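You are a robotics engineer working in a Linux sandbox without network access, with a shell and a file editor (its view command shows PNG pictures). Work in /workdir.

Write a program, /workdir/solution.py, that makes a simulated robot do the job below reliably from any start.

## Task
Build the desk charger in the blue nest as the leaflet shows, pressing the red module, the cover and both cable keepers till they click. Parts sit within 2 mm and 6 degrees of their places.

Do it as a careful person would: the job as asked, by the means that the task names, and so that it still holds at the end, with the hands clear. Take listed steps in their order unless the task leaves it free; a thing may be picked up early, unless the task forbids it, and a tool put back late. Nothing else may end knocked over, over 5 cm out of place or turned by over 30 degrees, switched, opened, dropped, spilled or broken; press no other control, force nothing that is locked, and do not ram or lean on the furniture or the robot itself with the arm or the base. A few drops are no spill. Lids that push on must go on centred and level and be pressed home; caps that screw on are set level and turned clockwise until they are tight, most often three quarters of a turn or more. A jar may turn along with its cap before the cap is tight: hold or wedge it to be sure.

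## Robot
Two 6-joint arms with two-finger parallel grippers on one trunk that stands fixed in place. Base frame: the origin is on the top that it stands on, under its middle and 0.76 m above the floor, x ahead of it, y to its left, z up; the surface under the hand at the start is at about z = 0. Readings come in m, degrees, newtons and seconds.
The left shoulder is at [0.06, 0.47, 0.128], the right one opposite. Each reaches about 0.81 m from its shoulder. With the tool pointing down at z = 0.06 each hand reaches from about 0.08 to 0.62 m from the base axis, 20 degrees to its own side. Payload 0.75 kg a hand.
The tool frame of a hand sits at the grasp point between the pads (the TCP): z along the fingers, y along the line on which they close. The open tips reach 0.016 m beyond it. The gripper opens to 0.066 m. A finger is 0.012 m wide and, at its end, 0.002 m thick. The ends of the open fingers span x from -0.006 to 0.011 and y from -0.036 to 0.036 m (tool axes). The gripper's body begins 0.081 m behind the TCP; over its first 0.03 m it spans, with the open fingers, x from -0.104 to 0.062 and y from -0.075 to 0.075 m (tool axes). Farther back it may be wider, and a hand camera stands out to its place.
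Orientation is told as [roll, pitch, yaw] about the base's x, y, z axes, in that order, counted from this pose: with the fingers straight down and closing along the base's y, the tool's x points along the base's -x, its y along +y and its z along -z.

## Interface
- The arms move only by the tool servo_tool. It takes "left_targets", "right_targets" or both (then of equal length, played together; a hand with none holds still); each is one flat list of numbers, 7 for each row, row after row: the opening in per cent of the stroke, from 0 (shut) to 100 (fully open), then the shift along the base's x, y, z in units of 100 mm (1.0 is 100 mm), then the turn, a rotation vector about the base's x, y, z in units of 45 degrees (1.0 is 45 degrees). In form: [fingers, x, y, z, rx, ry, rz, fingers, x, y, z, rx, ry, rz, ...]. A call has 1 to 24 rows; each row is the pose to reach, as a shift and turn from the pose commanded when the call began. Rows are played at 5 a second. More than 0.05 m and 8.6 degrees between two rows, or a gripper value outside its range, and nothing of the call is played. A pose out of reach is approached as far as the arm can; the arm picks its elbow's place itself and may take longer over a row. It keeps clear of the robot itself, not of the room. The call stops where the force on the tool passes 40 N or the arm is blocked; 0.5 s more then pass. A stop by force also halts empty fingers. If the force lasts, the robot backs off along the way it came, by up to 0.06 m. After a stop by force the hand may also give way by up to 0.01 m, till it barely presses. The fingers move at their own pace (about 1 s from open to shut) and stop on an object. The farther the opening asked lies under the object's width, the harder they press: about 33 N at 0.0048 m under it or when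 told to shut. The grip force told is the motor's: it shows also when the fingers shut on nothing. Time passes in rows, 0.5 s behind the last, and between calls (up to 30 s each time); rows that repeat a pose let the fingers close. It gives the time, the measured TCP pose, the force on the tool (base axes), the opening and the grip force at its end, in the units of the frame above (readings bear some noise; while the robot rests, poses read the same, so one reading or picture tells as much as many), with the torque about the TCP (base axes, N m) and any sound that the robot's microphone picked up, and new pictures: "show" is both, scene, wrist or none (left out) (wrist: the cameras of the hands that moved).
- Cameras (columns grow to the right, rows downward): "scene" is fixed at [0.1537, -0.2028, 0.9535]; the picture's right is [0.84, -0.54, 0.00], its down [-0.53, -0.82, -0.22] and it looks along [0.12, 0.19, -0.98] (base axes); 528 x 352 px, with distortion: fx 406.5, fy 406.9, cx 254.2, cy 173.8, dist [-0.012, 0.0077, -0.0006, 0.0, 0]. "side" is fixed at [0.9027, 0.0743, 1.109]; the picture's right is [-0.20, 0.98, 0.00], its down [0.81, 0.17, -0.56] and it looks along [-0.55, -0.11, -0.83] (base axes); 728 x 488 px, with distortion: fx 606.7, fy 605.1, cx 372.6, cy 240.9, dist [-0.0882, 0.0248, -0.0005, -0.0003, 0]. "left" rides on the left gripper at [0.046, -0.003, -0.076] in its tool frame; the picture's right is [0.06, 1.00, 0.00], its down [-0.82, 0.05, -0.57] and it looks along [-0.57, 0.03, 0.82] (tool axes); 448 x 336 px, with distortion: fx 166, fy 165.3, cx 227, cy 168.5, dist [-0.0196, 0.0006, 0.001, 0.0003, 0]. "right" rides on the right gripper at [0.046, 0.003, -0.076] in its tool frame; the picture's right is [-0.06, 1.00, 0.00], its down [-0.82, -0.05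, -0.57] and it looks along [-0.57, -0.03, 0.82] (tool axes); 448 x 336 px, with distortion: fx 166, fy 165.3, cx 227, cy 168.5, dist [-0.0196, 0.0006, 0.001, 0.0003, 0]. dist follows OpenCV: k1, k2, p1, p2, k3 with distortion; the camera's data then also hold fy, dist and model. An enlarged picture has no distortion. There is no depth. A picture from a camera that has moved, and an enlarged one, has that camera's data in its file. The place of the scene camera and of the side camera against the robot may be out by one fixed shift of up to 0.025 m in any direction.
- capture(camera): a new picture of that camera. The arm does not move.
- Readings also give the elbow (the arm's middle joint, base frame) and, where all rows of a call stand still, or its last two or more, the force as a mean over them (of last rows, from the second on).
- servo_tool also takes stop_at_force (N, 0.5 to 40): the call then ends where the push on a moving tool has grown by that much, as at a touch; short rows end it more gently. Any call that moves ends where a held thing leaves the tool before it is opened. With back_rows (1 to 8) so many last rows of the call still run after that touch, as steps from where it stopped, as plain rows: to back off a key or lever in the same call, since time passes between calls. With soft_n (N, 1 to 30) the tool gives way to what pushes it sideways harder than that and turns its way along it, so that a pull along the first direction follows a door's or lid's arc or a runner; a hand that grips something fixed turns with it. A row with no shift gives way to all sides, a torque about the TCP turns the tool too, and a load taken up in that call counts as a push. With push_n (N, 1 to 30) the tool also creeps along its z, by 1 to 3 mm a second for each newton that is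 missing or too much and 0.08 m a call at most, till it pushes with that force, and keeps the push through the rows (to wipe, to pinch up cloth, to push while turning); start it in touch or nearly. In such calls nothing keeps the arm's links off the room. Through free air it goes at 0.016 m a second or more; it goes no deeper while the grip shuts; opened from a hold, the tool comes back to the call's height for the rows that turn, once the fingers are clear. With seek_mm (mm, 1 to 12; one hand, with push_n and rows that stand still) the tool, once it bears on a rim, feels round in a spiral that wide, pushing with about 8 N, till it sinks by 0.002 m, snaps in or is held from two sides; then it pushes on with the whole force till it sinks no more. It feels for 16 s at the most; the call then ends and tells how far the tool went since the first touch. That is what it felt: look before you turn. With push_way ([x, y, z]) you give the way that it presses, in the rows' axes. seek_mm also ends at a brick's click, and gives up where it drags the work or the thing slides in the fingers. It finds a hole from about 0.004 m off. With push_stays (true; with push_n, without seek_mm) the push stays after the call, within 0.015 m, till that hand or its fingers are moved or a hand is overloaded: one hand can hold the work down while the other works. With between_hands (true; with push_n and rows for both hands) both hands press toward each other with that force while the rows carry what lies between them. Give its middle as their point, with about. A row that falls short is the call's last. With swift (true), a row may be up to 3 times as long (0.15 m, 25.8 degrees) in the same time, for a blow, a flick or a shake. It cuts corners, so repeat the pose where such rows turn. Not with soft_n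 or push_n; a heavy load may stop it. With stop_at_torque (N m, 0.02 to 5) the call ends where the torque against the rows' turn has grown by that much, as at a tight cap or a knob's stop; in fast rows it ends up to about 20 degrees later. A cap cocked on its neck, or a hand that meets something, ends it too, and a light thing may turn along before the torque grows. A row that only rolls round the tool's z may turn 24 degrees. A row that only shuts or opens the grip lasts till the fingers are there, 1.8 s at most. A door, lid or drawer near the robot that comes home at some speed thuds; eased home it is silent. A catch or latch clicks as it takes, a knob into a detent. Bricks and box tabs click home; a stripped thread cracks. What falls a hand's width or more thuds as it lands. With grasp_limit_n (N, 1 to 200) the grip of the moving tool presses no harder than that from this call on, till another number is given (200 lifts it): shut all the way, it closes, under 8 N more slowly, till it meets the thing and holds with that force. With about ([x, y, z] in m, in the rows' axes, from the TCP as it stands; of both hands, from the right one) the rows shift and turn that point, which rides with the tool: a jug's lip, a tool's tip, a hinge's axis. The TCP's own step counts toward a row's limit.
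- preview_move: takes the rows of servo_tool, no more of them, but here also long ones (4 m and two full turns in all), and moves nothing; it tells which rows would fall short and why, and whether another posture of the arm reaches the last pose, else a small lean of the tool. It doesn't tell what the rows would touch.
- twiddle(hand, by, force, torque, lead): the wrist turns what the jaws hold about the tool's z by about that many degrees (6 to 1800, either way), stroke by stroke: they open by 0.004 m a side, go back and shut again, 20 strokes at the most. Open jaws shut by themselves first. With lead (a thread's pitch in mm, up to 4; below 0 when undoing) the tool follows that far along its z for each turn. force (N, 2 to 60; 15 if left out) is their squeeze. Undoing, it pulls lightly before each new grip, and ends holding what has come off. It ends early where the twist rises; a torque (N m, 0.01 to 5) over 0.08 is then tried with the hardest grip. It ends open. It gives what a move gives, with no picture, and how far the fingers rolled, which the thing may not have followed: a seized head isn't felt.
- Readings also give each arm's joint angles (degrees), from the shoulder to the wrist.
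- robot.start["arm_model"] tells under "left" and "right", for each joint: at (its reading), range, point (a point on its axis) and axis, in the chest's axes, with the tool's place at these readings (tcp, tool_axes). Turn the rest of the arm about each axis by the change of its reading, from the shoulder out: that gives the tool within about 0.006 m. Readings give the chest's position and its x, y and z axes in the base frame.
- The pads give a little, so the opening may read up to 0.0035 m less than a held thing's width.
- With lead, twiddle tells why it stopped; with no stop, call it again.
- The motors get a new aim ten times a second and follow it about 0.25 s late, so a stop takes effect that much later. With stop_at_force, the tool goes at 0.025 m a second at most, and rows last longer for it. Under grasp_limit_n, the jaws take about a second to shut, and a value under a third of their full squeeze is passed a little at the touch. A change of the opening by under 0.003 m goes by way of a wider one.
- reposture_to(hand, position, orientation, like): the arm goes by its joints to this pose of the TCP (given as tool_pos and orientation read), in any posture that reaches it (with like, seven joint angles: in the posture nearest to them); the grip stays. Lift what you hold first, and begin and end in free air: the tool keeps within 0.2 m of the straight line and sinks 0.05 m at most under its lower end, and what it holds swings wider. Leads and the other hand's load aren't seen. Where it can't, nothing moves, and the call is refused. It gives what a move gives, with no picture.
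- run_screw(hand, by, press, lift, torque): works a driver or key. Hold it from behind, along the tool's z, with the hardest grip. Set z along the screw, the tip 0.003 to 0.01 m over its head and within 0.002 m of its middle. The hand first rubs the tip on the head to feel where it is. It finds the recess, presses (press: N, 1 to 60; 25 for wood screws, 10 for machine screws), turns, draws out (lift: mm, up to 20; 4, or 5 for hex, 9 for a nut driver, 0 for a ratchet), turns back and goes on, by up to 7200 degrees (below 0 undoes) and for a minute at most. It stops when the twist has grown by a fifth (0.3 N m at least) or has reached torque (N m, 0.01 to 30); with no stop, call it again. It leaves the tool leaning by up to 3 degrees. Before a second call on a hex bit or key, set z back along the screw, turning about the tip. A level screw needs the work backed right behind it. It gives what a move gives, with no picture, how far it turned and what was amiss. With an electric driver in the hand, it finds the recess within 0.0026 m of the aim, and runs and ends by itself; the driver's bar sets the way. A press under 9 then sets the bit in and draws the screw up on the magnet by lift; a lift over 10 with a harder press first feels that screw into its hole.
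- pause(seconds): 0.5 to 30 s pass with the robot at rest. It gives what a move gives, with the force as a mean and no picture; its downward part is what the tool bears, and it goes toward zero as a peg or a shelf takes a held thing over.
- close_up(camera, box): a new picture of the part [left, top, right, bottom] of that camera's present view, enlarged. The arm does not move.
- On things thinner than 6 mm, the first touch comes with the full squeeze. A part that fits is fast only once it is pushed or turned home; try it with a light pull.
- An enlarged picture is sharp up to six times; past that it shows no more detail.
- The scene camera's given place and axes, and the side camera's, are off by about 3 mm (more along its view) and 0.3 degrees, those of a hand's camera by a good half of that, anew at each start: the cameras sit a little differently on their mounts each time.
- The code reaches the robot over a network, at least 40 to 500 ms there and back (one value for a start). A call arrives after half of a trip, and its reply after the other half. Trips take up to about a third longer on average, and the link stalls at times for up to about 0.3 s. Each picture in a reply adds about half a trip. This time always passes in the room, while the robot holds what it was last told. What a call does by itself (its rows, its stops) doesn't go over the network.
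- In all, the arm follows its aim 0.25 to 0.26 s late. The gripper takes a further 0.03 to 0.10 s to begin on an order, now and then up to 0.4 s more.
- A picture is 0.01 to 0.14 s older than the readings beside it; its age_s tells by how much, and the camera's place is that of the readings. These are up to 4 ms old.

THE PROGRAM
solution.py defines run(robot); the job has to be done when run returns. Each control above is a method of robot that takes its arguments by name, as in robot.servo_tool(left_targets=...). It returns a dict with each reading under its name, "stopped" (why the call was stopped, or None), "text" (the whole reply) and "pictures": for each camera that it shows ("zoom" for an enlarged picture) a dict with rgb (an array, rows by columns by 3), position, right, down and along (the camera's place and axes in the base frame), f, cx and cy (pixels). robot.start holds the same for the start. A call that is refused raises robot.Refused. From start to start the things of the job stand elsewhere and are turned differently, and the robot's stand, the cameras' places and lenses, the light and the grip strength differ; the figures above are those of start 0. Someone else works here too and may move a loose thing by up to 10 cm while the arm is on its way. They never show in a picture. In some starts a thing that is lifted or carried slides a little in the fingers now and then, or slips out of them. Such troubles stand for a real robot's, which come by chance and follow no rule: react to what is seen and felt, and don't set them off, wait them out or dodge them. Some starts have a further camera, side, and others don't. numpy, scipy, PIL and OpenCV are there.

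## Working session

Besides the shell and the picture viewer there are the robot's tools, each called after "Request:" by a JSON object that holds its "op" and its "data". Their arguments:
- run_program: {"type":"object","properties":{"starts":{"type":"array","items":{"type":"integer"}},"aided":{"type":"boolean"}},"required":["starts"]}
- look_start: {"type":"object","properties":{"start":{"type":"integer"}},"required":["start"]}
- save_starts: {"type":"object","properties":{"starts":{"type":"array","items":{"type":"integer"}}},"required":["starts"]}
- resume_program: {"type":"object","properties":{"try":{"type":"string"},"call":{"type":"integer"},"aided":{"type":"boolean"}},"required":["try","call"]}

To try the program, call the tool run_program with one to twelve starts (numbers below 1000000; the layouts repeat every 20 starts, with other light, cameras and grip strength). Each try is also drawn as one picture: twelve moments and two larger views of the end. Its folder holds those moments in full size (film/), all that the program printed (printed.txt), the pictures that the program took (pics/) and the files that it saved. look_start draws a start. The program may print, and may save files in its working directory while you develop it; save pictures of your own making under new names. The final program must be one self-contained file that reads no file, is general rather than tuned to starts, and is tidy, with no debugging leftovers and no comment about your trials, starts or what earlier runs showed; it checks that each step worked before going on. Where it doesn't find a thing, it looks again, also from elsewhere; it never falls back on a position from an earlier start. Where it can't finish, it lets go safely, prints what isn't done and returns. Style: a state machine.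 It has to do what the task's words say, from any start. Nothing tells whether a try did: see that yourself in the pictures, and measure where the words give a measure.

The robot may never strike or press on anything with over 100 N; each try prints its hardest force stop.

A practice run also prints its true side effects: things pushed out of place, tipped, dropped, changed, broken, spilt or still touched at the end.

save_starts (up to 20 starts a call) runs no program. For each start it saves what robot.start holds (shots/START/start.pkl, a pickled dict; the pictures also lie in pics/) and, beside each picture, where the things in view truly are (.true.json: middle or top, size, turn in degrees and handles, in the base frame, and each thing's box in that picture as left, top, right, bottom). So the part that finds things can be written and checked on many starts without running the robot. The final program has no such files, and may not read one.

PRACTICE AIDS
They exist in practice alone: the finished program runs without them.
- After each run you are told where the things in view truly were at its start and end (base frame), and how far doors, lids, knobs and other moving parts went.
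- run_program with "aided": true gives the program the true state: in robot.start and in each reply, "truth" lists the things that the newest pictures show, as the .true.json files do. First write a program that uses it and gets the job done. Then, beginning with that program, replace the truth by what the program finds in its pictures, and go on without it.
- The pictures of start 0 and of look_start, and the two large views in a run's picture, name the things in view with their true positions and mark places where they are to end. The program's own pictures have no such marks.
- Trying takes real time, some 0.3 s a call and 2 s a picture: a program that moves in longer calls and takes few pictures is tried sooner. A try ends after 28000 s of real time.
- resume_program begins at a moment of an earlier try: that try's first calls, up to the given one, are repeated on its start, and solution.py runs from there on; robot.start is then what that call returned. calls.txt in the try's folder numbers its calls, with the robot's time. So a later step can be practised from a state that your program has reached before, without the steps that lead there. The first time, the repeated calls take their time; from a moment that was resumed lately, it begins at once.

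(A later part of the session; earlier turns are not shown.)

```bash
cd /workdir; cat src/e_find.py src/h_plan.py
```

```text
# ---------------------------------------------------------------- recognising things

# For each colour: its hue and how far that may be off, and its ranges of saturation and value.
# In a model, a second word after the colour marks a detail that counts on its own.
SHADES = {
    'black': (0, 180, 0.0, 0.3, 0.0, 0.36), 'grey': (0, 180, 0.0, 0.2, 0.14, 0.68), 'metal': (0, 180, 0.0, 0.24, 0.12, 1.0),
    'steel': (0, 180, 0.0, 0.24, 0.33, 1.0), 'white': (0, 180, 0.0, 0.24, 0.4, 1.0),
    'blue': (219, 12, 0.3, 1.0, 0.15, 1.0), 'navy': (223, 12, 0.28, 1.0, 0.15, 0.85), 'red': (0, 10, 0.35, 1.0, 0.15, 1.0),
    'orange': (24, 8, 0.5, 1.0, 0.2, 1.0), 'gold': (42, 14, 0.25, 1.0, 0.3, 1.0), 'yellow': (53, 10, 0.38, 1.0, 0.2, 1.0),
    'green': (134, 18, 0.2, 1.0, 0.1, 0.9), 'mint': (124, 16, 0.27, 0.6, 0.3, 1.0),
    'brass': (88, 51, 0.25, 1.0, 0.1, 1.0), 'gleam': (45, 40, 0.03, 0.3, 0.7, 1.0), 'glare': (0, 180, 0.0, 0.27, 0.8, 1.0),
}
# How some colours look where they mirror the lamps, and how much that counts.
SHEENS = {'black': ('grey', 0.7), 'gold': ('gleam', 1.0), 'brass': ('glare', 1.0)}


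def likeness(rgb, colour, lenience=1.0):
    """How well each pixel, in an array of rows, suits the colour: 0 to 1."""
    colour = colour.split()[0]
    hue, off, s0, s1, v0, v1 = SHADES[colour]
    h, s, v = np.moveaxis(cv2.cvtColor(rgb / np.float32(255), cv2.COLOR_RGB2HSV), -1, 0)
    miss = np.maximum.reduce([(np.abs((h - hue + 180) % 360 - 180) - off) / 10, (s0 - s) / 0.1,
                              (s - s1) / 0.1 * np.minimum(v / 0.25 / lenience, 1) ** 2, (v0 - v) / 0.1,
                              (np.minimum(v, 1) - v1) / 0.1])
    sheen, credit = SHEENS.get(colour, (None, 0))
    return np.clip(1 - miss / lenience, credit and credit * likeness(rgb, sheen, lenience), 1)


def colour_match(view, model, T):
    """The share of the visible surface that has the right colour, and a bonus for each colour seen."""
    eye = apply(inv(T), view.camera[:3, 3])
    index = model.faces_seen(eye)
    index = index[view.free(apply(T, model.skin[index]))]
    if len(index) < 5:
        return 0.0, 0.0
    rgb = view.sample(view.rgb, view.project(apply(T, model.skin[index]))[0][None])
    weight = (model.skin_normal[index] * unit(eye - model.skin[index])).sum(1)
    total, bonus = 0.0, 0.0
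    for k, colour in enumerate(model.colours):
        mine = model.skin_colour[index] == k
        if mine.any():
            match = likeness(rgb[:, mine], colour)[0] @ weight[mine]
            total += match
            bonus += (match / weight[mine].sum() - 0.5) * min(1.0, weight[mine].sum() / 4) * (4 if 'pad' in colour else 1)
    return total / weight.sum(), bonus


class Sighting:
    """A pose of a thing, and how well one picture bears it out."""

    def __init__(self, view, model, T):
        self.T, self.support, self.colour, self.score = T, 0.0, 0.0, -9.0
        contour = Contour(view, model, T, 700)
        self.share = contour.share
        if len(contour.index) > 5:
            contour.lay(T)
            contour.search(4)
            found, lengths = contour.support(), contour.weight * contour.length / contour.weight.sum()
            self.support = found @ lengths / contour.length
            self.colour, bonus = colour_match(view, model, T)
            for k, colour in enumerate(model.colours):
                detail = lengths * (contour.colours == k).any(1) * (' ' in colour)
                bonus += 2.5 * (found - 0.4) @ detail / max(detail.sum(), 14)
            self.score = (self.support - 0.3) * np.sqrt(contour.length / (5 * model.size)) + 0.5 * (self.colour - 1) + 0.1 * bonus


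def lying_ways(kind, step, rests=None):
    """The distinct rotations in which the thing may rest on a level surface."""
    ways = []
    for up in kind.rests if rests is None else rests:
        period = 360 / len(kind.twins) if abs(up[2]) > 0.5 else 360
        ways += [rot(Z * yaw) @ aligning(up, Z) for yaw in np.arange(0, period, step)]
    return ways


def twin_near(kind, T, near):
    """Of the poses in which the thing looks the same as in T, the one nearest to another."""
    return min((T @ twin for twin in kind.twins), key=lambda U: angle(U @ inv(near)))


def distinct(kind, poses, most):
    kept = []
    for T in poses:
        middle = apply(T, kind.model.middle)
        if all(np.linalg.norm(middle - apply(U, kind.model.middle)) > 0.25 * kind.model.size
               or angle(twin_near(kind, T, U) @ inv(U)) > 17 for U in kept):
            kept.append(T)
        if len(kept) == most:
            break
    return kept


def recognise(view, kind, place, reach, room=None, firmness=(0,) * 6):
    """The likeliest poses of a thing whose middle is within reach of a place, best first.

    room: what the thing may lie or lean on; without it, it is flat on the table.
    firmness: for each axis, how much the fit keeps to the resting pose that it starts from.
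    """
    model, floors = kind.model, room.floors(place, reach + 0.3 * kind.model.size) if room else [0]
    scale = view.f / view.project(np.array([place[0], place[1], max(floors)]))[1]
    matcher = Matcher(view, 80 / (scale * model.size))
    widths = [w for w in (14, 9, 6, 4, 2.5, 1.6) if w < 0.04 * scale * model.size] + [1.0]

    def matched(poses, span, most):
        ranked = sorted((matcher.best(model, T, span * scale) for T in poses), key=lambda found: -found[0])
        return distinct(kind, (T for _, T in ranked if not room or room.bears(model, T)), most)

    def fitted(poses):
        hold, doubt = np.diag(np.add([0.02, 0.02, 0.05, 0.02, 0.02, 0.01], firmness)), np.diag(np.square([1, 1, 1.3, 1.2, 1.2, 3]))
        for rank, T in enumerate(poses):
            fits = [fit(model, T, [view], widths, (T, hold), 300)]
            if rank < 4 and not any(firmness):
                fits.append(fit(model, anneal(model, T, view, doubt, rank), [view], widths[-3:], (T, hold), 300))
            yield Sighting(view, model, max(fits, key=lambda found: found[1])[0])

    level = [kind.resting(R, place, floor) for R in lying_ways(kind, 10) for floor in floors]
    found = list(fitted(matched(level, reach, 8)))
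    if len(floors) > 1 and max([0] + [s.support for s in found]) < 0.68:
        ranked = sorted((matcher.best(model, T, reach * scale) for T in level[::len(floors)]), key=lambda found: -found[0])
        leaning = [kind.resting(rot(rot(Z * way) @ X * lean) @ T[:3, :3], apply(T, model.middle), min(floors))
                   for T in distinct(kind, [T for _, T in ranked], 4) for way in range(0, 360, 45) for lean in (17, 34)]
        found += fitted(matched(leaning, 0.25 * model.size, 5))
    found.sort(key=lambda s: -s.score)
    kept = distinct(kind, [s.T for s in found], 5)
    return [s for s in found if any(s.T is T for T in kept)]


def weighed(views, kind, poses, expected, trust):
    """Rival accounts of how a thing lies, best first; each is a sighting in each view, near one of the poses.

    The trust is added to the merit of an account in which the thing is turned as expected.
    """
    model = kind.model

    def sighted(view, T, mm):
        middle, doubt = apply(T, model.middle), np.diag([mm ** 2] * 3 + [3.0 ** 2] * 3)
        for ray in (unit(middle - other.camera[:3, 3]) for other in (view, views[-1])):
            doubt[:3, :3] += 2 * mm ** 2 * np.outer(ray, ray)
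        doubt = lever(T[:3, 3] - middle) @ doubt @ lever(T[:3, 3] - middle).T
        starts = [T] + [anneal(model, T, view, doubt, seed) for seed in range(2)]
        fits = [fit(model, start, [view], (2.5, 1.6, 1.0), (T, np.linalg.inv(doubt)), 300) for start in starts]
        return Sighting(view, model, max(fits, key=lambda found: found[1])[0])

    def merit(rival):
        return sum(seen.score for seen in rival) + trust * (angle(twin_near(kind, rival[-1].T, expected) @ inv(expected)) < 35)

    rivals = [[sighted(view, T, 1.8) for view in views] for T in distinct(kind, poses, 5)]
    for best in sorted(rivals, key=merit)[-1:]:
        rivals += [[sighted(view, seen.T @ flip, 0.7) for view, seen in zip(views, best)] for flip in kind.flips]
    rivals.sort(key=merit, reverse=True)
    kept = distinct(kind, [rival[-1].T for rival in rivals], 3)
    return [(merit(rival), rival) for rival in rivals if any(rival[-1].T is T for T in kept)]


def silhouette(view, points, margin):
    """The pixels within the margin, in mm, of the hull of some points."""
    mask = cv2.fillConvexPoly(np.zeros(view.shape[::-1], np.uint8), cv2.convexHull(view.project(points)[0].astype(np.int32)), 1)
    size = np.ones((2 * round(abs(margin) * view.f / view.camera[2, 3]) + 1,) * 2)
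    return (cv2.dilate if margin > 0 else cv2.erode)(mask, size) > 0


def foreign(view, tray):
    """The pixels of a top view that show neither the bare mat nor the bare tray."""
    red, green, blue = np.moveaxis(view.rgb, -1, 0)
    mat = (green > 1.04 * red + 1) & (green > 0.97 * blue) & (green > 1.03 * (red + blue) / 2 + 1)
    edges = np.sqrt((view.dx ** 2 + view.dy ** 2).sum(2)) > 5 + 0.04 * green
    hull = apply(tray.pose, TRAY.model.hull)
    top, whole = silhouette(view, hull[hull[:, 2] > TRAY_TOP / 2], -2), silhouette(view, hull, 2)
    found = np.where(whole, edges & top, edges | ~mat).astype(np.uint8)
    return cv2.morphologyEx(found, cv2.MORPH_CLOSE, cv2.getStructuringElement(cv2.MORPH_ELLIPSE, (11, 11))) > 0


def likely_places(view, kind, most, strange=None):
    """The places in a top view where the thing's edges and colours match best.

    strange: the pixels that nothing explains so far; a small thing has to be an island of them.
    """
    model, scale = kind.model, view.f / view.camera[2, 3]
    matcher = Matcher(view, 6.6 / np.sqrt(model.size) / scale)
    shape = np.round(view.shape * matcher.zoom).astype(int)
    width = 0.13 * model.size * scale * matcher.zoom

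    def blurred(image, widths=1):
        return cv2.GaussianBlur(cv2.resize(image.astype(np.float32), tuple(shape), interpolation=cv2.INTER_AREA), (0, 0), widths * width)

    shares = np.bincount(model.skin_colour, minlength=len(model.colours)) / len(model.skin)
    weight = sum(np.minimum(blurred(likeness(view.rgb, colour, 1.5), 1 if share > 0.9 else 1.6), 0.6 * share)
                 for colour, share in zip(model.colours, shares)) ** 2 / 0.36
    if strange is not None:
        weight *= np.minimum(blurred(strange) / 0.6, 1) * np.clip(1.3 - 1.8 * blurred(strange, 5), 0, 1)
    edges, cell = np.zeros_like(weight), int(0.21 * view.f * matcher.zoom)
    for u, v in itertools.product(range(0, shape[0], cell), range(0, shape[1], cell)):
        area = edges[v:v + cell, u:u + cell]
        if weight[v:v + cell, u:u + cell].max() > 0.25 * weight.max():
            place = view.on_level((np.array([u, v]) + cell / 2) / matcher.zoom, 10)
            for R in lying_ways(kind, 100 / np.sqrt(model.size)):
                T = kind.resting(R, place, 0 if kind in (NEST, TRAY) else TRAY_TOP / 2)
                middle = view.project(apply(T, model.middle))[0]
                first = np.array([u, v]) - np.round((middle + 0.5) * matcher.zoom - 0.5).astype(int)
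                np.maximum(area, matcher.scores(model, T, first, area.shape[::-1]), out=area)
    merit, places = edges * weight, []
    while len(places) < most and merit.max() > 0.03:
        pixel = np.unravel_index(merit.argmax(), merit.shape)[::-1]
        places.append(view.on_level((np.array(pixel) + 0.5) / matcher.zoom - 0.5, 0.5 * (TRAY_TOP + model.middle[2])))
        cv2.circle(merit, tuple(map(int, pixel)), int(4 * width), 0, -1)
    return places


# ---------------------------------------------------------------- room to move

def rim(x, y, z, spacing):
    """Points round a level rectangle."""
    xs, ys = (np.linspace(a, b, int(abs(b - a) / spacing) + 2) for a, b in (x, y))
    return [(u, v, z) for u in xs for v in ys if u in x or v in y]


@functools.lru_cache(maxsize=None)
def finger_points(opening):
    """Points on both fingers' ends, in the tool frame."""
    points = []
    for back in (0, 2.5, 5, 8, 12, 17, 23, 30):
        x, y = (-2.2 - 0.367 * back, 7.9 + 0.192 * back), (0.1 * back, 1.7 + 0.442 * back)
        points += rim(x, y, 16 - back, 4 + 0.25 * back)
    points = np.array(points) + (0, opening / 2, 0)
    return np.vstack([points, points * (1, -1, 1)]).astype(np.float32)


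@functools.lru_cache(maxsize=None)
def body_points(opening):
    """Points on the fingers' roots, the gripper, its camera and the wrist."""
    half = opening / 2
    points = rim((-18, 16), (-half - 20, half + 20), -24, 14) + rim((-26, 22), (-half - 26, half + 26), -42, 14)
    points += rim((-34, 33), (-half - 28, half + 28), -62, 16) + rim((-22, 27), (-75, 75), -76, 16)
    points += rim((32, 62), (-24, 24), -68, 14) + rim((32, 64), (-24, 24), -92, 14)
    points += rim((-104, -30), (-25, 25), -91, 16) + rim((-116, 40), (-25, 25), -112, 24) + rim((-116, 40), (-35, 35), -148, 24)
    return np.array(points + rim((-40, 40), (-40, 40), -220, 40), np.float32)


class Room:
    """How high the known things stand over each square millimetre of the table, and how high the clutter may."""

    CORNER, SHAPE = np.array([-150, -600]), (850, 1200)
    LEVELS = (0, TRAY_TOP, NEST_FLOOR + 7, NEST_FLOOR + 20, NEST_FLOOR + 36)

    def __init__(self, tray, things, clutter):
        self.heights = np.zeros(self.SHAPE, np.float32)
        self.fill(apply(tray.pose, tray.kind.model.hull), TRAY_TOP)
        self.clutter = clutter.copy()
        for thing in things:
            self.draw(thing)
            if thing.kind is GUIDE and tilt_of(thing.pose) < 20:  # it falls over at a touch, so the fingers keep off it
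                cv2.circle(self.clutter, self.cells(thing.middle)[::-1].tolist(), 7, float(thing.middle[2] + 10), -1)
        self.far, self.side = apply(tray.pose, tray.kind.model.hull)[:, 0].max(), tray.middle[1]
        self.grown = {}

    def lower(self, depth):
        self.heights -= depth
        self.grown.clear()

    @classmethod
    def cells(cls, points):
        return np.clip((points[..., :2] - cls.CORNER).astype(np.int32), 0, np.array(cls.SHAPE, np.int32) - 1)

    def fill(self, points, height):
        cv2.fillConvexPoly(self.heights, cv2.convexHull(self.cells(points)[:, ::-1].copy()), height)

    def draw(self, thing):
        points = apply(thing.pose, np.vstack([thing.kind.model.skin, thing.kind.model.point]))
        cells = self.cells(points)
        low, high = cells.min(0), cells.max(0) + 1
        patch = np.zeros(high - low + 8, np.float32)
        np.maximum.at(patch, tuple((cells - low + 4).T), points[:, 2].astype(np.float32))
        gaps = np.ones((1 + 2 * round(thing.kind.spacing * 1.4),) * 2)
        area = self.heights[low[0]:high[0], low[1]:high[1]]
        np.maximum(area, cv2.morphologyEx(patch, cv2.MORPH_CLOSE, gaps)[4:-4, 4:-4], out=area)

    def height(self, points, margin=0, wary=False):
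        """The greatest height within the margin of each point; if wary, with the clutter."""
        if (margin, wary) not in self.grown:
            heights = np.where(self.clutter > 0, np.maximum(self.heights, self.clutter), self.heights) if wary else self.heights
            self.grown[margin, wary] = cv2.dilate(heights, cv2.getStructuringElement(cv2.MORPH_ELLIPSE, (2 * margin + 1,) * 2))
        cells = self.cells(points)
        return self.grown[margin, wary][cells[..., 0], cells[..., 1]]

    def floors(self, place, reach):
        """The levels on which a thing near the place may lie."""
        around = place[:2] + np.vstack([circle(0, 0, share * reach, 8) for share in (1, 0.6, 0.3)])
        return sorted({min(self.LEVELS, key=lambda level: abs(level - height)) for height in self.height(around)})

    def buries(self, model, T):
        """Whether a thing in this pose would be sunk into what is there."""
        points = apply(T, model.skin[::3])
        return np.mean(points[:, 2] < self.height(points) - 5) > 0.12

    def bears(self, model, T):
        """Whether a thing could be at rest in this pose: neither buried nor hovering."""
        points = apply(T, model.skin[::3])
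        over = points[:, 2] - self.height(points)
        lowest = points[:, 2] < points[:, 2].min() + 7
        return over.min() < 6 and np.mean(over[lowest] < 11) > 0.3 and not self.buries(model, T)

    def fence(self, points):
        """How far points are from the pole, from the leaflet behind the tray and from the feeder to its right."""
        x, y, z = np.moveaxis(points, -1, 0)
        return np.minimum.reduce([np.hypot(x, y) - 58, self.far + 54 + 0.48 * z - x, np.maximum(y - self.side + 415, 340 - x)])

    def clearance(self, world, margin, wary=False):
        """For each row of points, how far its lowest is over what stands there."""
        return (world[..., 2] - self.height(world, margin, wary)).min(-1)

    def intrusion(self, world):
        """For each row of points, the share that is where clutter may be."""
        return (world[..., 2] < self.height(world, 1, True)).mean(-1)

    def cost(self, tools, openings):
        """The cost of having the gripper at each of these poses, with each of the openings in turn."""
        body = placed(tools, body_points(max(openings)))
        known, wary = self.clearance(body, 5), self.clearance(body, 5, True)
        cost = np.where((known > 4) & (self.fence(body).min(1) > 0), np.clip(1 - wary / 15, 0, 1) + 6 * (wary < 2), np.inf)
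        cost += 200 * self.intrusion(body)
        for opening in openings:
            fit_so_far = np.flatnonzero(np.isfinite(cost))
            fingers = placed(tools[fit_so_far], finger_points(opening))
            tight, wary, roomy = self.clearance(fingers, 1), self.clearance(fingers, 1, True), self.clearance(fingers, 3, True)
            extra = 0.3 * np.clip(1 - tight / 3, 0, 1) + 0.4 * (roomy < 0) + np.clip(-wary, 0, 3) * 3 + 60 * self.intrusion(fingers)
            cost[fit_so_far] += np.where((tight > 0.2) & (self.fence(fingers).min(1) > -5), extra / len(openings), np.inf)
        return cost


def placed(poses, points):
    """The points as they lie for each pose."""
    poses = poses.astype(np.float32)
    return points @ np.swapaxes(poses[:, :3, :3], 1, 2) + poses[:, None, :3, 3]


def route(arm, goal, room, load=()):
    """Joint readings that lead to the goal's, well over all that is in the way; load holds points on what is carried."""
    opening = round(max(arm.width, arm.opening))
    points = np.vstack([finger_points(opening)[::3], body_points(opening), np.reshape(load, (-1, 3))]).astype(np.float32)
    between = [arm.folded(70)] if (abs(arm.joints[0]) > 110) != (abs(goal[0]) > 110) else []
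    options = []
    for rises in sorted(itertools.product((0, 2, 4, 7, 10, 14, 20), repeat=2), key=sum):
        first, last = (q - (0, rise, 0, 0, 0, 0) for q, rise in zip((arm.joints, goal), rises))
        corners = [first, *between, last]
        fine = np.vstack([np.linspace(a, b, int(np.abs(b - a).max() / 1.5) + 2) for a, b in zip(corners, corners[1:])])
        world = placed(arm.true_pose(fine), points)
        fence = room.fence(world).min(1)
        spare = min((world[..., 2] - room.height(world, 10, True)).min() - 16, fence.min() - min(fence[0] - 2, fence[-1] - 2, 10))
        options.append((spare, [first] * 3 * bool(rises[0]) + between + [last] * 3 * bool(rises[1]) + [goal]))
        if spare >= 0:
            break
    return max(options, key=lambda option: option[0])[1]


# ---------------------------------------------------------------- choosing grasps

class Grasps:
    """The ways to hold one kind of thing: the tool's poses in its frame, the widths and the costs."""

    def __init__(self, kind):
        pad = np.array([(x, 0, z) for x in np.linspace(-1.7, 7.4, 10) for z in np.linspace(7.5, 15.5, 9)])
        at_tip = pad[:, 2] > 13
        poses, widths, areas, costs = [], [], [], []
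        for axis, (low, high, patches, *risk) in kind.faces.items():
            closing, others = np.eye(3)[axis], np.delete(np.arange(3), axis)
            anchors = np.array(kind.anchors, float)
            anchors[:, axis] = (low + high) / 2
            for side, swing in itertools.product(SIDES, range(0, 360, 15)):
                approach = rot(closing * swing) @ np.eye(3)[others[1]]
                R = np.c_[np.cross(side * closing, approach), side * closing, approach]
                for anchor, along, across in itertools.product(np.unique(anchors, axis=0), np.arange(-6, 6.1, 1.5), (-3, 0, 3)):
                    T = pose(R, anchor + R @ ((across, 0, along) - TIP))
                    u, v = apply(T, pad)[:, others].T
                    on = np.any([(u > u0) & (u < u1) & (v > v0) & (v < v1) for u0, u1, v0, v1 in patches], axis=0)
                    if on[at_tip].sum() >= 5:
                        poses.append(T), widths.append(high - low)
                        costs.append(0.05 * (abs(across) + 6 - along + max(np.linalg.norm(anchor - anchors[0]) - 3, 0)) + sum(risk))
                        areas.append(on.sum() + on[at_tip].sum())
        area = np.array(areas) / max(areas)
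        keep = area > 0.3
        self.poses, self.widths = np.array(poses)[keep], np.array(widths)[keep]
        self.costs = (4 * (1 - area) ** 2 + costs)[keep]
        self.kind = kind

    def opening(self, width, spare):
        return round(min(width + spare, Arm.STROKE))

    def costs_at(self, arm, T, room, spare, seated=False):
        """For each grasp, the cost of using it on the thing at T, and the tool's pose for that.

        spare: how much wider than the thing the fingers are to open there.
        """
        costs, tools = np.full(len(self.poses), np.inf), np.zeros_like(self.poses)
        for twin in self.kind.twins:
            options = T @ twin @ self.poses
            lean = np.degrees(np.arccos(np.clip(-options[:, 2, 2], -1, 1)))
            slant = np.degrees(np.arccos(options[:, 2, :3] @ unit(arm.mount[:3, 3] - TIP)))
            cost = np.where(lean < 62, (lean / 45) ** 2 * (0.5 + 3 * seated) + seated * (np.maximum(slant - 35, 0) / 35) ** 2, np.inf)
            upright = np.flatnonzero(np.isfinite(cost))
            cost[upright] += np.maximum(arm.strain(options[upright]), arm.strain(shift(0, 0, 25) @ options[upright]))
            for width in np.unique(self.widths):
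                open_to = np.flatnonzero((cost < costs) & (self.widths == width))
                if len(open_to):
                    cost[open_to] += room.cost(options[open_to], (round(width), self.opening(width, spare)))
            better = cost < costs
            costs[better], tools[better] = cost[better], options[better]
        return costs, tools


@functools.lru_cache(maxsize=None)
def grasps_of(kind):
    return Grasps(kind)


PICK_SPARE, SEAT_SPARE = 9, 5
Plan = collections.namedtuple('Plan', 'cost arm grip width spare goal final')


def free_spots(room, kind, near):
    """Places on the bare table where a part may be put down, if possible near the given ones."""
    grid = np.stack(np.mgrid[150:330:10, -260:261:10], -1).reshape(-1, 2)
    taken = ((room.heights > room.heights.min() + 1) | (room.clutter > 0)).astype(np.uint8)
    cells = room.cells(grid)
    space = cv2.distanceTransform(1 - taken, cv2.DIST_L2, 5)[cells[:, 0], cells[:, 1]] - kind.model.size / 2
    spots = []
    for wish in near:
        merit = np.minimum(space, 55) - 0.15 * np.linalg.norm(grid - wish[:2], axis=1) - 200 * (space < 8)
        if all(np.linalg.norm(grid[merit.argmax()] - spot) > 40 for spot in spots):
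            spots.append(grid[merit.argmax()])
    return spots


def table_stops(room, kind, near):
    """Poses in which a part may be put down on the bare table."""
    return [kind.resting(R, spot, 0) for spot in free_spots(room, kind, [*near, np.array([240, 0])])
            for R in lying_ways(kind, 30, kind.stands)]


def plan_transfer(arms, kind, start, seats, room, spare=PICK_SPARE, penalties=lambda arm, tools: 0):
    """The cheapest next move of a part towards one of its seats, or None.

    penalties(arm, tools) adds what earlier attempts have taught about taking it from the start.
    """
    grasps = grasps_of(kind)
    picks, onward = {}, {}
    for arm in arms:
        costs, tools = grasps.costs_at(arm, start, room, spare)
        picks[arm] = costs + grasps.costs + penalties(arm, tools), tools
        onward[arm] = [(*grasps.costs_at(arm, seat, room, min(spare, SEAT_SPARE), seated=True), True) for seat in seats]

    def cheapest():
        options = []
        for arm, (pick, tools) in picks.items():
            for costs, goals, final in onward[arm]:
                k = (pick + costs).argmin()
                options.append(Plan(pick[k] + costs[k], arm, inv(start) @ tools[k], grasps.widths[k], spare,
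                                    goals[k] @ inv(tools[k]) @ start, final))
        return min(options, key=lambda plan: plan.cost)

    if cheapest().cost > 2.5:
        stops = table_stops(room, kind, [start[:3, 3], seats[0][:3, 3]])
        tables = {arm: [grasps.costs_at(arm, T, room, PICK_SPARE) for T in stops] for arm in arms}
        handling = {arm: np.array([costs for costs, _ in tables[arm]]) for arm in arms}
        rest = {arm: np.min([costs for costs, _, _ in onward[arm]], axis=0) for arm in arms}
        for _ in range(3):
            from_stop = 1.5 + np.min([(handling[arm] + grasps.costs + rest[arm]).min(1) for arm in arms], axis=0)
            rest = {arm: np.minimum(rest[arm], (handling[arm] + from_stop[:, None]).min(0)) for arm in arms}
        for arm in arms:
            onward[arm] += [(costs + later, goals, False) for (costs, goals), later in zip(tables[arm], from_stop)]
    plan = cheapest()
    return plan if np.isfinite(plan.cost) else None


def vantage(arm, point, distance, room, earlier=(), opening=Arm.STROKE):
    """A tool pose whose camera sees the point from that far, if possible from another side than the earlier rays."""
    heading = np.degrees(np.arctan2(*(point - arm.shoulder)[1::-1]))
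    R = np.array([rot(Z * heading) @ rot(Y * -lean) @ rot(Z * roll) @ rot(Y * tip) @ DOWN
                  for lean in (0, 12, 24, 36, 48) for roll in range(-160, 161, 20) for tip in (-12, 0, 12)])
    sight = unit(np.array([-0.3, 0.0, 1.0]))
    tools = pose(R, point - R @ (arm.mount[:3, 3] + distance * sight))
    rays = R @ sight
    slant = np.degrees(np.arccos(-rays[:, 2]))
    cost = arm.strain(tools) + ((slant - (26 if distance < 200 else 10)) / 20) ** 2 + np.abs(arm.aim(tools) - arm.joints)[:, 3:].max(1) / 250
    for ray in earlier:
        cost += 3 * np.clip(1 - np.degrees(np.arccos(np.clip(rays @ ray, -1, 1))) / 42, 0, 1)
    lines = point - rays[:, None] * np.arange(22.0, 80, 4)[:, None]
    cost += 2 * (room.clearance(lines, 4, True) < 4)
    hand = placed(tools, np.vstack([finger_points(round(opening))[::3], body_points(round(opening))]))
    cost[(room.clearance(hand, 8, True) < 12) | (room.fence(hand).min(1) < 7)] = np.inf
    return tools[cost.argmin()] if np.isfinite(cost.min()) else None
```

```bash
cd /workdir; cat src/f_arm.py; cat dev/lg.sh dev/faults.py dev/rep.py
```

```text
# ---------------------------------------------------------------- the arms

TIP = np.array([2.9, 0.0, 16.0])  # the middle between the fingertips, in the tool frame
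PAD = TIP - 4 * Z  # the point about which a held part swivels


class Trouble(Exception):
    """Something did not go as planned."""


class Link:
    """The robot's controls, and a count of the clicks that it has heard."""

    def __init__(self, robot):
        self.robot, self.start, self.clicks = robot, robot.start, 0

    def __call__(self, control, **arguments):
        try:
            reply = getattr(self.robot, control)(**arguments)
        except self.robot.Refused as refusal:
            raise Trouble(f'the robot refused a call ({refusal})') from refusal
        self.clicks += any(sound in str(reply.get('heard')) for sound in ('snap', 'click'))
        return reply


class Arm:
    """One arm: its kinematics, what is known of its errors, and its moves.

    The joints are the heading, the upper arm's lean, the elbow's bend, and the wrist's roll,
    pitch and roll. Goals are true poses of the tool.
    """

    UPPER, FORE, HAND, STROKE = 305.94, 300.0, 199.7, 66.0
    LOW, HIGH = np.array([-155, -84, 19, -120, 15, -167]), np.array([155, 77, 158, 120, 120, 167])
    # The error of the readings: a fixed part for each joint, two sags, and a part that changes with posture.
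    SPREAD = np.array([1.1, 0.8, 0.6, 3.0, 1.2, 3.0, 0.3, 0.3, 0.03, 0.04, 0.05, 0.1, 0.1, 0.12])
    PASSING = slice(8, 14)
    STIFFNESS = np.array([0.75, 4.6, 3.9, 0.4, 1.0, 0.2])  # N m per degree

    def __init__(self, robot, side):
        self.robot, self.side, self.sign = robot, side, 1 if side == 'right' else -1
        self.shoulder = np.array([60.0, -470.0 * self.sign, 128.1])
        self.error, self.slot, self.calibrated = np.zeros(14), None, False
        self.droop, self.friction = np.zeros(6), np.array([0.27, 0.7, 0.3, 0.1, 0.22, 0.27])
        self.take(robot.start)
        self.command, self.adrift, self.opening, self.noted = self.reading, True, self.STROKE, self.joints
        picture = robot.start['pictures'][side]
        self.mount = inv(self.reading) @ camera_pose(picture)
        self.camera = Camera(side, picture, self.mount, self)

    def forward(self, q):
        q = np.moveaxis(np.asarray(q, float), -1, 0)
        waist = spin(Z, q[0])
        upper, fore = waist @ spin(Y, q[1]), waist @ spin(Y, q[1] + q[2])
        R = fore @ spin(Z, q[3]) @ spin(Y, q[4]) @ spin(Z, q[5])
        return pose(R, self.shoulder + upper[..., 2] * self.UPPER + fore[..., 2] * self.FORE + R[..., 2] * self.HAND)

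    def inverse(self, T):
        x, y, z = np.moveaxis(T[..., :3, 3] - T[..., :3, 2] * self.HAND - self.shoulder, -1, 0)
        bend = np.arccos(np.clip((x * x + y * y + z * z - self.UPPER ** 2 - self.FORE ** 2) / (2 * self.UPPER * self.FORE), -1, 1))
        lean = np.arctan2(np.hypot(x, y), z) - np.arctan2(self.FORE * np.sin(bend), self.UPPER + self.FORE * np.cos(bend))
        heading, lean, bend = np.degrees([np.arctan2(y, x), lean, bend])
        M = np.swapaxes(spin(Z, heading) @ spin(Y, lean + bend), -1, -2) @ T[..., :3, :3]
        wrist = np.arctan2(M[..., 1, 2], M[..., 0, 2]), np.arccos(np.clip(M[..., 2, 2], -1, 1)), np.arctan2(M[..., 2, 1], -M[..., 2, 0])
        return np.stack([heading, lean, bend, *np.degrees(wrist)], -1)

    @staticmethod
    def loads(q):
        """How hard the arm's weight pulls on the shoulder and on the elbow, about 1 at full stretch."""
        upper, fore = np.sin(np.radians(q[..., 1])), np.sin(np.radians(q[..., 1] + q[..., 2]))
        return 0.65 * upper + 0.45 * fore, fore

    def terms(self, q):
        """The matrix that turns the error's parts into errors of the joints."""
        B = np.zeros(q.shape + (14,))
        B[..., :6] = B[..., self.PASSING] = np.eye(6)
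        B[..., 1, 6], B[..., 2, 7] = self.loads(q)
        return B

    def true_pose(self, q):
        return self.forward(q + self.terms(q) @ self.error)

    @property
    def pose(self):
        return self.true_pose(self.joints)

    def aim(self, T):
        """The joint readings at which the tool truly has this pose."""
        q = self.inverse(T)
        return q - self.terms(q) @ self.error

    def fingers(self):
        return [Thing(FINGERS[s], shift(0, s * self.width / 2, 0), self) for s in SIDES]

    def slope(self):
        """How the tool's pose depends on the error's parts."""
        q = self.joints + self.terms(self.joints) @ self.error
        here = self.forward(q)
        return np.array([gap(T, here) for T in self.forward(q + 0.01 * np.eye(6))]).T * 100 @ self.terms(q)

    def correct(self, step):
        self.error = self.error + step

    def strain(self, T):
        """A cost for coming near the joints' limits, or near the pole with the forearm; infinite if too near."""
        q, span = self.aim(T), (T[..., :3, 3] - T[..., :3, 2] * self.HAND - self.shoulder)[..., :2]
        share = np.clip(-span @ self.shoulder[:2] / (span * span).sum(-1), 0, 1)
        pole = np.linalg.norm(self.shoulder[:2] + share[..., None] * span, axis=-1, keepdims=True)
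        room = np.concatenate([np.minimum(q - self.LOW, self.HIGH - q), pole - 50], -1)
        cost = (np.clip(1 - room / (10, 10, 22, 50, 12, 14, 35), 0, 1) ** 2).sum(-1)
        return np.where((room > 0).all(-1), cost, np.inf)

    def take(self, reply):
        def value(name):
            return np.array(reply[f'{self.side}_{name}'], float)

        R = Rotation.from_euler('xyz', value('orientation'), degrees=True).as_matrix() @ DOWN
        self.reading = pose(R, value('tool_pos') * 1000)
        self.joints, self.width, self.posture = self.inverse(self.reading), float(value('grip_width')) * 1000, value('joint angles')

    def offset(self, q):
        """By how much the command has to exceed the joint readings for the arm to stay there."""
        shoulder, elbow = self.loads(q)
        return self.droop + np.multiply.outer(shoulder, (0, -1.3, 0, 0, 0, 0)) + np.multiply.outer(elbow, (0, 0, -0.6, 0, 0, 0))

    def play(self, commands, **options):
        """Runs through commanded poses. Returns why it was stopped, or None."""
        for first in range(0, len(commands), 20):
            chunk = commands[first:first + 20]
            rows = [np.r_[100 * self.opening / self.STROKE, gap(T, self.command) / (100, 100, 100, 45, 45, 45)] for T in chunk]
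            reply = self.robot('servo_tool', **{f'{self.side}_targets': np.ravel(rows).tolist()}, **options)
            self.take(reply)
            self.command = chunk[-1]
            if reply['stopped']:
                self.command, self.adrift = self.reading, True
                return reply['stopped']
        return None

    def levers(self):
        """The levers, in m, by which the joints push the fingertips down."""
        heights = (self.forward(self.joints + np.vstack([np.zeros(6), np.eye(6)])) @ np.r_[TIP, 1])[:, 2]
        return np.degrees(heights[0] - heights[1:]) / 1000

    def follow(self, way, free=True, force=0):
        """Moves through joint readings, leading each joint by its friction, and learns from where it ends.

        free: nothing is to be touched. force: how hard the tool bears down meanwhile.
        """
        way = np.array(way)
        sense = np.clip(np.diff(way, axis=0, prepend=[self.joints]) / 0.02, -1, 1)
        if force:
            sense[:, 1] = 1
        leading = way + sense * self.friction
        aims = np.vstack([leading, leading[-1], way[-1]]) + self.offset(np.vstack([way, way[-1], way[-1]]))
        aims += force * self.levers() / self.STIFFNESS
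        commands, last = [], self.inverse(self.command)
        for q in aims:
            for count in itertools.count(1):
                poses = self.forward(np.linspace(last, q, count + 1))
                if all(np.linalg.norm(A[:3, 3] - B[:3, 3]) < 42 and angle(A @ inv(B)) < 8 for A, B in zip(poses, poses[1:])):
                    break
            commands += list(poses[1:])
            last = q
        if self.play(commands) and free:
            raise Trouble(f'the {self.side} hand was stopped on its way')
        miss, height = way[-1] - self.joints, self.pose[2, 3]
        self.adrift |= free and np.abs(miss).max() > 1.5
        if free and not self.adrift and (height > 60 or height < self.true_pose(way[-1])[2, 3] + 4):
            miss = np.clip(miss, -0.5, 0.5)
            self.droop += 0.25 * miss
            self.friction = np.clip(self.friction + 0.08 * miss * sense[-1], 0.03, 1.2)

    def glide(self, goal, stride=8.0, free=True):
        """Moves the tool along a straight line, stride mm in each row."""
        start = self.pose
        step = gap(goal, start)
        count = int(max(np.linalg.norm(step[:3]) / stride, np.linalg.norm(step[3:]) / 5)) + 1
        self.follow(self.aim(np.array([nudged(start, step * k / count) for k in range(1, count + 1)])), free)

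    def settle(self, goal, tolerance, tries=4):
        """Nudges the tool till it is within the tolerances along the base's axes."""
        for _ in range(tries):
            if (np.abs(gap(goal, self.pose)[:3]) < tolerance).all():
                return
            self.glide(goal)

    def bear_down(self, force):
        """Pushes straight down; the arm has to be in touch, or nearly."""
        levers = self.levers()
        lead = force * levers / self.STIFFNESS + self.friction * np.clip(levers / 0.05, -1, 1)
        aims = np.linspace(self.inverse(self.command), self.joints + self.offset(self.joints) + lead, 5)[1:]
        return self.play(list(self.forward(aims)) + [self.forward(aims[-1])])

    def relax(self):
        """Stays where it is, without pushing."""
        self.follow([self.joints], free=False)

    def grip(self, opening, **options):
        self.opening = float(np.clip(opening, 0, self.STROKE))
        self.play([self.command] * 3, **options)

    def anchor(self):
        """Makes the commanded pose a known one again; the hand has to be in free air."""
        T = self.forward(self.joints + self.offset(self.joints))
        orientation = Rotation.from_matrix(T[:3, :3] @ DOWN).as_euler('xyz', degrees=True)
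        self.take(self.robot('reposture_to', hand=self.side, position=(T[:3, 3] / 1000).tolist(),
                             orientation=orientation.tolist(), like=self.posture.tolist()))
        self.command, self.adrift = T, False

    def folded(self, heading):
        """The joints with the hand drawn in, this far round from straight ahead towards the other arm."""
        R = rot(Z * heading * self.sign)
        return self.inverse(pose(R @ DOWN, R @ (200, 0, 0) + self.shoulder * (1, 1, 0) + (0, 0, 200)))
#!/bin/bash
# lg.sh run from_call lines
awk -v n=$2 '/^STATE/ && $2>=n {c=1} c' /workdir/runs/$1/log.txt | grep -v "^left\|^right\|^chest" | sed -E 's/ +/ /g; s/\[ /[/g; s/ \]/]/g' | cut -c1-${4:-130} | head -${3:-40}

# practice of the recovery: the harness lets parts go on the way
FAULTS = {}
def plan_faults():
    rng = np.random.default_rng(int(abs(sum(ROBOT.start['left_tool_pos']) * 1e4 + ROBOT.start['pictures']['scene']['f'] * 10)))
    for k in rng.choice(len(STEPS), CONFIG.get('drops', 2), replace=False):
        FAULTS[STEPS[k].name] = rng.choice(['way', 'over']), rng.uniform(0.1, 0.8), rng.normal(0, 6, 2)
    FAULTS['planned'] = True
def drop(job, how):
    arm = job.bench.arm
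    print('PRACTICE DROP', job.step.name, how, job.part.middle.round())
    arm.grip(job.plan.width + 6); arm.grip(0)
@wrap(Job, 'carry')
def _(old, job):
    if not FAULTS: plan_faults()
    f = FAULTS.get(job.step.name)
    if f and job.plan.final:
        del FAULTS[job.step.name]
        arm = job.bench.arm
        goal = job.tool_for(raised(job.seat(), job.hover()))
        if f[0] == 'way':
            mid = nudged(arm.pose, gap(goal, arm.pose) * f[1]); mid[2, 3] = max(arm.pose[2, 3], goal[2, 3]) + 15
            if np.isfinite(arm.strain(mid)): job.bench.go(mid)
        else:
            job.bench.go(shift(*f[2], 5) @ goal)
        drop(job, f[0])
    return old(job)
# offline replay helpers
import sys,re
sys.path.insert(0,'/workdir/dev')
from lab import *
exec(src())
np.set_printoptions(precision=2,suppress=True,linewidth=170)
KINDS={k:v for k,v in list(globals().items()) if isinstance(v,Kind)}
TRUE={'HOUSING':'lower housing','BOARD':'main board','GUIDE':'light guide','COOLER':'cooling block','MODULE':'control module','INLET':'mains inlet','ORANGE_PORT':'orange port block','BLUE_PORT':'blue port block','COVER':'top cover','KEEPER':'cable keeper','NEST':'assembly nest'}
def load(run,n):
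    f='/workdir/runs/%s/v/%04d'%(run,n); d=pickle.load(open(f+'.pkl','rb'))
    v=View(dict(rgb=np.array(Image.open(f+'.png').convert('RGB')).astype(np.float32),f=d['f'],cx=d['centre'][0],cy=d['centre'][1]),d['camera']); v.d=d; v.name=run[4:]+':%d'%n
    return v
def block(v,skip,fingers=True):
    d=v.d
    v.blockers=[(FINGERS[s].model,d['tool']@shift(0,s*d['width']/2,0)) for s in SIDES]*fingers
    v.blockers+=[(KINDS[n].model,T) for k,(n,T,*_) in enumerate(d['things']) if k!=skip and np.linalg.norm(T[:3,3]-d['things'][skip][1][:3,3])<(KINDS[n].model.size/2+70)]
def room_of(d,skip):
    th=[Thing(KINDS[n],T) for k,(n,T,h,_) in enumerate(d['things']) if k!=skip and not h]
    return Room(th[0],th[1:],np.zeros(Room.SHAPE,np.float32))
def truth_of(v,name,near):
    c=[t for t in v.d['truth'] or [] if t['name']==TRUE[name]]
    return min(c,key=lambda t:np.linalg.norm(np.array(t['centre'])*1000-near)) if c else None
def drawn(v,model,T,text=''):
    im=np.clip(v.picture['rgb'],0,255).astype(np.uint8).copy(); c=Contour(v,model,T,1500)
    if len(c.index)>5:
        c.lay(T); c.search(4)
        for p,s in zip(c.pixels,c.support()):
            x,y=int(round(p[0])),int(round(p[1]))
            if 0<=x<im.shape[1] and 0<=y<im.shape[0]: im[y,x]=(0,255,255) if s>0.35 else (255,0,255)
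    cv2.putText(im,v.name+' '+text,(3,12),0,0.42,(255,255,0)); return im
def locates(pat):
    for d in sorted(glob.glob('/workdir/runs/'+pat)):
        run=os.path.basename(d); first=None
        if not os.path.exists(d+'/log.txt'): continue
        for line in open(d+'/log.txt'):
            w=line.split()
            if line.startswith('STATE'): first=int(w[1]) if 'find' in w else None
            elif w[:1]==['track'] and first is not None and w[1].isdigit(): first=int(w[1])
            elif w[:1]==['adopt'] and first is not None:
                ns=[n for n in range(first+1,int(w[1])+1) if os.path.exists(d+'/v/%04d.pkl'%n)]
                mid=np.array([float(x) for x in re.search(r'\[(.*?)\]',line).group(1).split()])
                yield run,w[2],ns,mid
class FR:
    start=pickle.load(open('/workdir/shots/0/start.pkl','rb'))
def tiles_of(run,last):
    """the overhead tiles of the panorama that ended with call `last`"""
    d='/workdir/runs/'+run+'/pics/'; out=[]
    ns=sorted(int(os.path.basename(f).split('_')[0]) for f in glob.glob(d+'*_zoom.json'))
    groups=[]
    for n in ns:
        e=json.load(open(d+'%03d_zoom.json'%n))
        if e['position'][2]>0.7:
            e['n']=n
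            if groups and groups[-1][-1]['n']==n-1 and groups[-1][-1]['position']==e['position']: groups[-1].append(e)
            else: groups.append([e])
    g=min(groups,key=lambda g:abs(g[-1]['n']-last))
    for e in g: e['rgb']=np.array(Image.open(d+'%03d_zoom.png'%e['n']).convert('RGB')).astype(np.float32)
    return g
def bench_of(run,last=0):
    g=tiles_of(run,last); cam=Camera('scene',g[0],camera_pose(g[0]))
    b=Bench(FR); b.overheads=[cam]; b.belief.admit(cam,spread(15,.3))
    for a in b.arms: a.joints=a.folded(150)
    return b,top_view(g,cam,WORK_AREA,1.5)
NM={id(v):k for k,v in KINDS.items()}
```

```bash
cd /workdir; for s in 300 319 306; do echo == $s; grep -n -B6 -A3 "stopped on its way" runs/031_start$s/log.txt | cut -c1-220 | head -40; done
```

```text
== 300
77-     mv 77 l free to [162.45 240.85  22.82] miss [ 0.31 -0.11 -1.66] F [ 3.2 -2.8 -2.7] w 66.1
78-     mv 78 l free to [162.46 240.95  25.41] miss [ 0.32 -0.01  0.93] F [-0.2  0.6  2. ] w 66.1
79-     mv 79 l free to [162.77 241.96  23.63] miss [ 0.63  0.99 -0.86] F [-0.1  3.1 -0.4] w 66.1
80-     mv 80 l free to [162.16 241.06  24.11] miss [ 0.01  0.1  -0.37] F [ 0.3 -1.6 -2.6] w 66.1
81-     mv 82 l cont to [161.83 241.58  38.13] miss [ 0.12 -0.15  1.79] F [-1.5  3.8  1. ] w 56.7
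82-   STOPPED 83 stopped in row 5 (left hand): the held thing left the tool; the commanded pose is now the measured one
83:>> lower housing: the left hand was stopped on its way
84-STATE 83 lower housing recover t=164 real=301
85-     mv 84 l cont to [161.75 238.33  94.48] miss [ 0.91 -2.41  3.66] F [-0.3  3.6 -1.1] w 0.1
86-STATE 84 lower housing review t=166 real=304
== 319
276-     mv 214 r free to [182.44 -78.84  17.71] miss [ 0.56  1.11 -0.31] F [ 1.1  4.3 -1.9] w 31.1
277-     mv 216 r cont to [182.58 -77.12  30.68] miss [0.22 1.61 0.86] F [ 2.2  6.1 -0.5] w 20.8
278-     mv 217 r free to [182.96 -75.65  52.59] miss [ 0.38  1.47 -0.09] F [ 0.9  5.4 -0.8] w 20.8
279-   track 0218 COOLER OK sup [0.75 0.75] inn [ 0.09  0.04 -2.37  0.88  0.04  0.06] z 3.5
280-STATE 218 cooling block carry t=384 real=708
281-   STOPPED 219 stopped in row 13 (right hand): the held thing left the tool; the commanded pose is now the measured one
282:>> cooling block: the right hand was stopped on its way
283-STATE 219 cooling block recover t=387 real=713
284-     mv 220 r cont to [174.62 -68.96  89.28] miss [1.4  3.94 8.72] F [-0.8 -1.2 -0.8] w 0.0
285-STATE 220 cooling block review t=390 real=716
== 306
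390-STATE 285 mains inlet find t=570 real=1057
391-     mv 287 r free to [ 310.89 -356.93  112.18] miss [-1.18  0.82  0.82] F [-3.   0.4  0.2] w 66.0
392-     mv 289 r free to [ 311.99 -356.53  109.74] miss [-0.08  1.22 -1.61] F [ 3.4  2.4 -2.5] w 66.0
393-   lose INLET [ 392. -331.   13.]
394-STATE 290 mains inlet search t=592 real=1083
395-   STOPPED 291 stopped in row 8 (right hand): the force on the tool passed its limit at 62 N (the readings are from after the stop); the commanded pose is now the measured one
396:>> mains inlet: the right hand was stopped on its way
397-STATE 291 mains inlet recover t=595 real=1087
398-STATE 291 mains inlet review t=595 real=1087
399-   anchor 292 right [-0.7   0.6  -0.9   0.07 -0.02  0.17]
```

```bash
cd /workdir; sed -n 360,420p runs/031_start306/log.txt | sed -E 's/ +/ /g' | cut -c1-200; grep -n "^29[0-3]\|^28[5-9]" runs/031_start306/calls.txt | cut -c1-300; ls runs/031_start306 runs/031_start306/film
```

```text
 mv 255 l free to [-111.03 368.84 199.98] miss [-1.21 -0.32 2.18] F [ 1. -1.9 1.9] w 66.1
 track top TRAY OK sup [0.77] inn [-0.47 -0.07 1.81 0.16 0.13 0.03] z 1.7
 nest [187.43 125.44 10.48] moved [-0.01 -0. -0.01 -0. 0. 0.02]
 lose KEEPER [521. -4. 6.]
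 lose KEEPER [397. 69. 19.]
 enter KEEPER [520. -4. 8.] yaw 28 tilt 1
 enter KEEPER [397. 69. 20.] yaw 59 tilt 1
STATE 264 mains inlet find t=514 real=941
STATE 264 mains inlet search t=514 real=941
 track top TRAY OK sup [0.77] inn [-0.38 -0.06 1.63 0.16 0.17 0.04] z 1.8
 nest [187.43 125.44 10.47] moved [-0.01 -0.01 -0. -0. -0. 0. ]
 lose KEEPER [520. -4. 8.]
 lose KEEPER [397. 69. 20.]
 enter KEEPER [520. -4. 8.] yaw 28 tilt 1
 enter KEEPER [397. 69. 20.] yaw 59 tilt 1
STATE 273 mains inlet find t=514 real=982
STATE 273 mains inlet search t=514 real=982
 enter INLET [187. 125. 27.] yaw 0 tilt 0
STATE 273 mains inlet find t=514 real=982
 mv 274 l free to [189.44 138.29 84.4 ] miss [ 0.28 0.96 -1.59] F [ 0.5 -1.1 -0.4] w 66.1
 mv 276 l free to [180.92 122.48 86.54] miss [ 0.6 0.78 -0.12] F [-0.5 5.6 -2. ] w 66.1
 lose INLET [187. 125. 27.]
STATE 277 mains inlet search t=560 real=1020
 mv 279 l free to [-110.6 367.61 199.83] miss [-0.8 -1.5 1.99] F [-1.8 -1.7 3.9] w 66.1
 track top TRAY OK sup [0.68] inn [ 3.41 -16.36 10.93 0.01 0.32 -0.19] z 1.8
 lose KEEPER [520. -4. 8.]
 lose KEEPER [396. 69. 20.]
 enter KEEPER [519. -4. 8.] yaw 28 tilt 1
 enter KEEPER [397. 69. 20.] yaw 59 tilt 0
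 enter INLET [ 392. -331. 13.] yaw 113 tilt 88
STATE 285 mains inlet find t=570 real=1057
 mv 287 r free to [ 310.89 -356.93 112.18] miss [-1.18 0.82 0.82] F [-3. 0.4 0.2] w 66.0
 mv 289 r free to [ 311.99 -356.53 109.74] miss [-0.08 1.22 -1.61] F [ 3.4 2.4 -2.5] w 66.0
 lose INLET [ 392. -331. 13.]
STATE 290 mains inlet search t=592 real=1083
 STOPPED 291 stopped in row 8 (right hand): the force on the tool passed its limit at 62 N (the readings are from after the stop); the commanded pose is now the measured one
>> mains inlet: the right hand was stopped on its way
STATE 291 mains inlet recover t=595 real=1087
STATE 291 mains inlet review t=595 real=1087
 anchor 292 right [-0.7 0.6 -0.9 0.07 -0.02 0.17]
 mv 294 r free to [-117.22 -367.46 201.87] miss [ 1.01 0.73 -0.61] F [-0.7 1.2 -2. ] w 66.0
 track top TRAY OK sup [0.76] inn [-0.45 -0.05 1.68 0.1 0.17 0.03] z 1.9
 nest [187.31 125.39 10.47] moved [-0. -0.01 -0. -0. -0. 0.01]
 enter INLET [380. 46. 25.] yaw -7 tilt 87
 mv 304 l free to [195.07 115.57 176.08] miss [ 1.79 -2.58 0.09] F [ 1.8 -4.6 0.9] w 66.1
 nest [187.31 125.31 10.47] moved [-0. -0.08 -0. 0. 0. -0.01]
STATE 305 mains inlet inspect t=617 real=1129
 mv 306 l free to [164.76 138.27 93.49] miss [ 0.08 -1.38 0.42] F [ 1. -2.1 -1.3] w 66.1
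 track 0307 HOUSING OK sup [0.61 0.61] inn [-0.09 0. 0.43 0.01 0.01 -0.04] z 0.9
 track 0307 NEST NO sup [0.68] inn [-0.74 -1.47 -1.46 -0.86 -0.43 0.13] z 5.8
 track 0307 BOARD OK sup [0.56] inn [-0.02 0.05 0.07 -0.06 -0.08 0.02] z 0.3
 track 0307 HOUSING OK sup [0.61 0.6 ] inn [-0.01 0.07 0.2 -0. 0.02 -0.03] z 0.5
 misfit [ 0.24 -0.19 0.35 -0.13 0.09 0.11]
 track 0307 BOARD OK sup [0.56 0.55] inn [-0. 0.01 0.01 -0.05 -0.06 0.01] z 0.2
 misfit [ 0.41 0.3 -0.22 0.01 0.1 -0.35]
 track 0307 GUIDE OK sup [0.63 0.64] inn [ 0.1 -0.03 -0.21 0.09 -0.08 -0.77] z 0.2
 misfit [ 0.02 -0.05 -0.02 -0. -0.17 -0.72]
 track 0307 COOLER OK sup [0.64 0.64] inn [-0.06 -0.18 -0.2 -0.03 0.12 -0.17] z 0.5
 misfit [-0.13 -0.34 -0.13 0.05 -0.19 0.16]
 track 0307 MODULE OK sup [0.63 0.62] inn [ 0.6 0.53 -0.12 1.67 -2.04 0.45] z 3.2
 misfit [ 0.2 -0.12 -0.27 -0.24 -0.47 0.48]
285:285 572.0 s close_up
286:286 586.2 s servo_tool
287:287 589.1 s servo_tool
288:288 589.3 s close_up
289:289 591.6 s servo_tool
290:290 591.8 s close_up
291:291 595.3 s servo_tool
292:292 596.3 s reposture_to
293:293 601.0 s servo_tool
runs/031_start306:
calls.txt
film
film.png
log.txt
moves.txt
pics
printed.txt
solution.py
v

runs/031_start306/film:
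00_0s.png
01_44s.png
02_93s.png
03_135s.png
04_194s.png
05_280s.png
06_357s.png
07_498s.png
08_707s.png
09_946s.png
10_1054s.png
11_1221s.png
```

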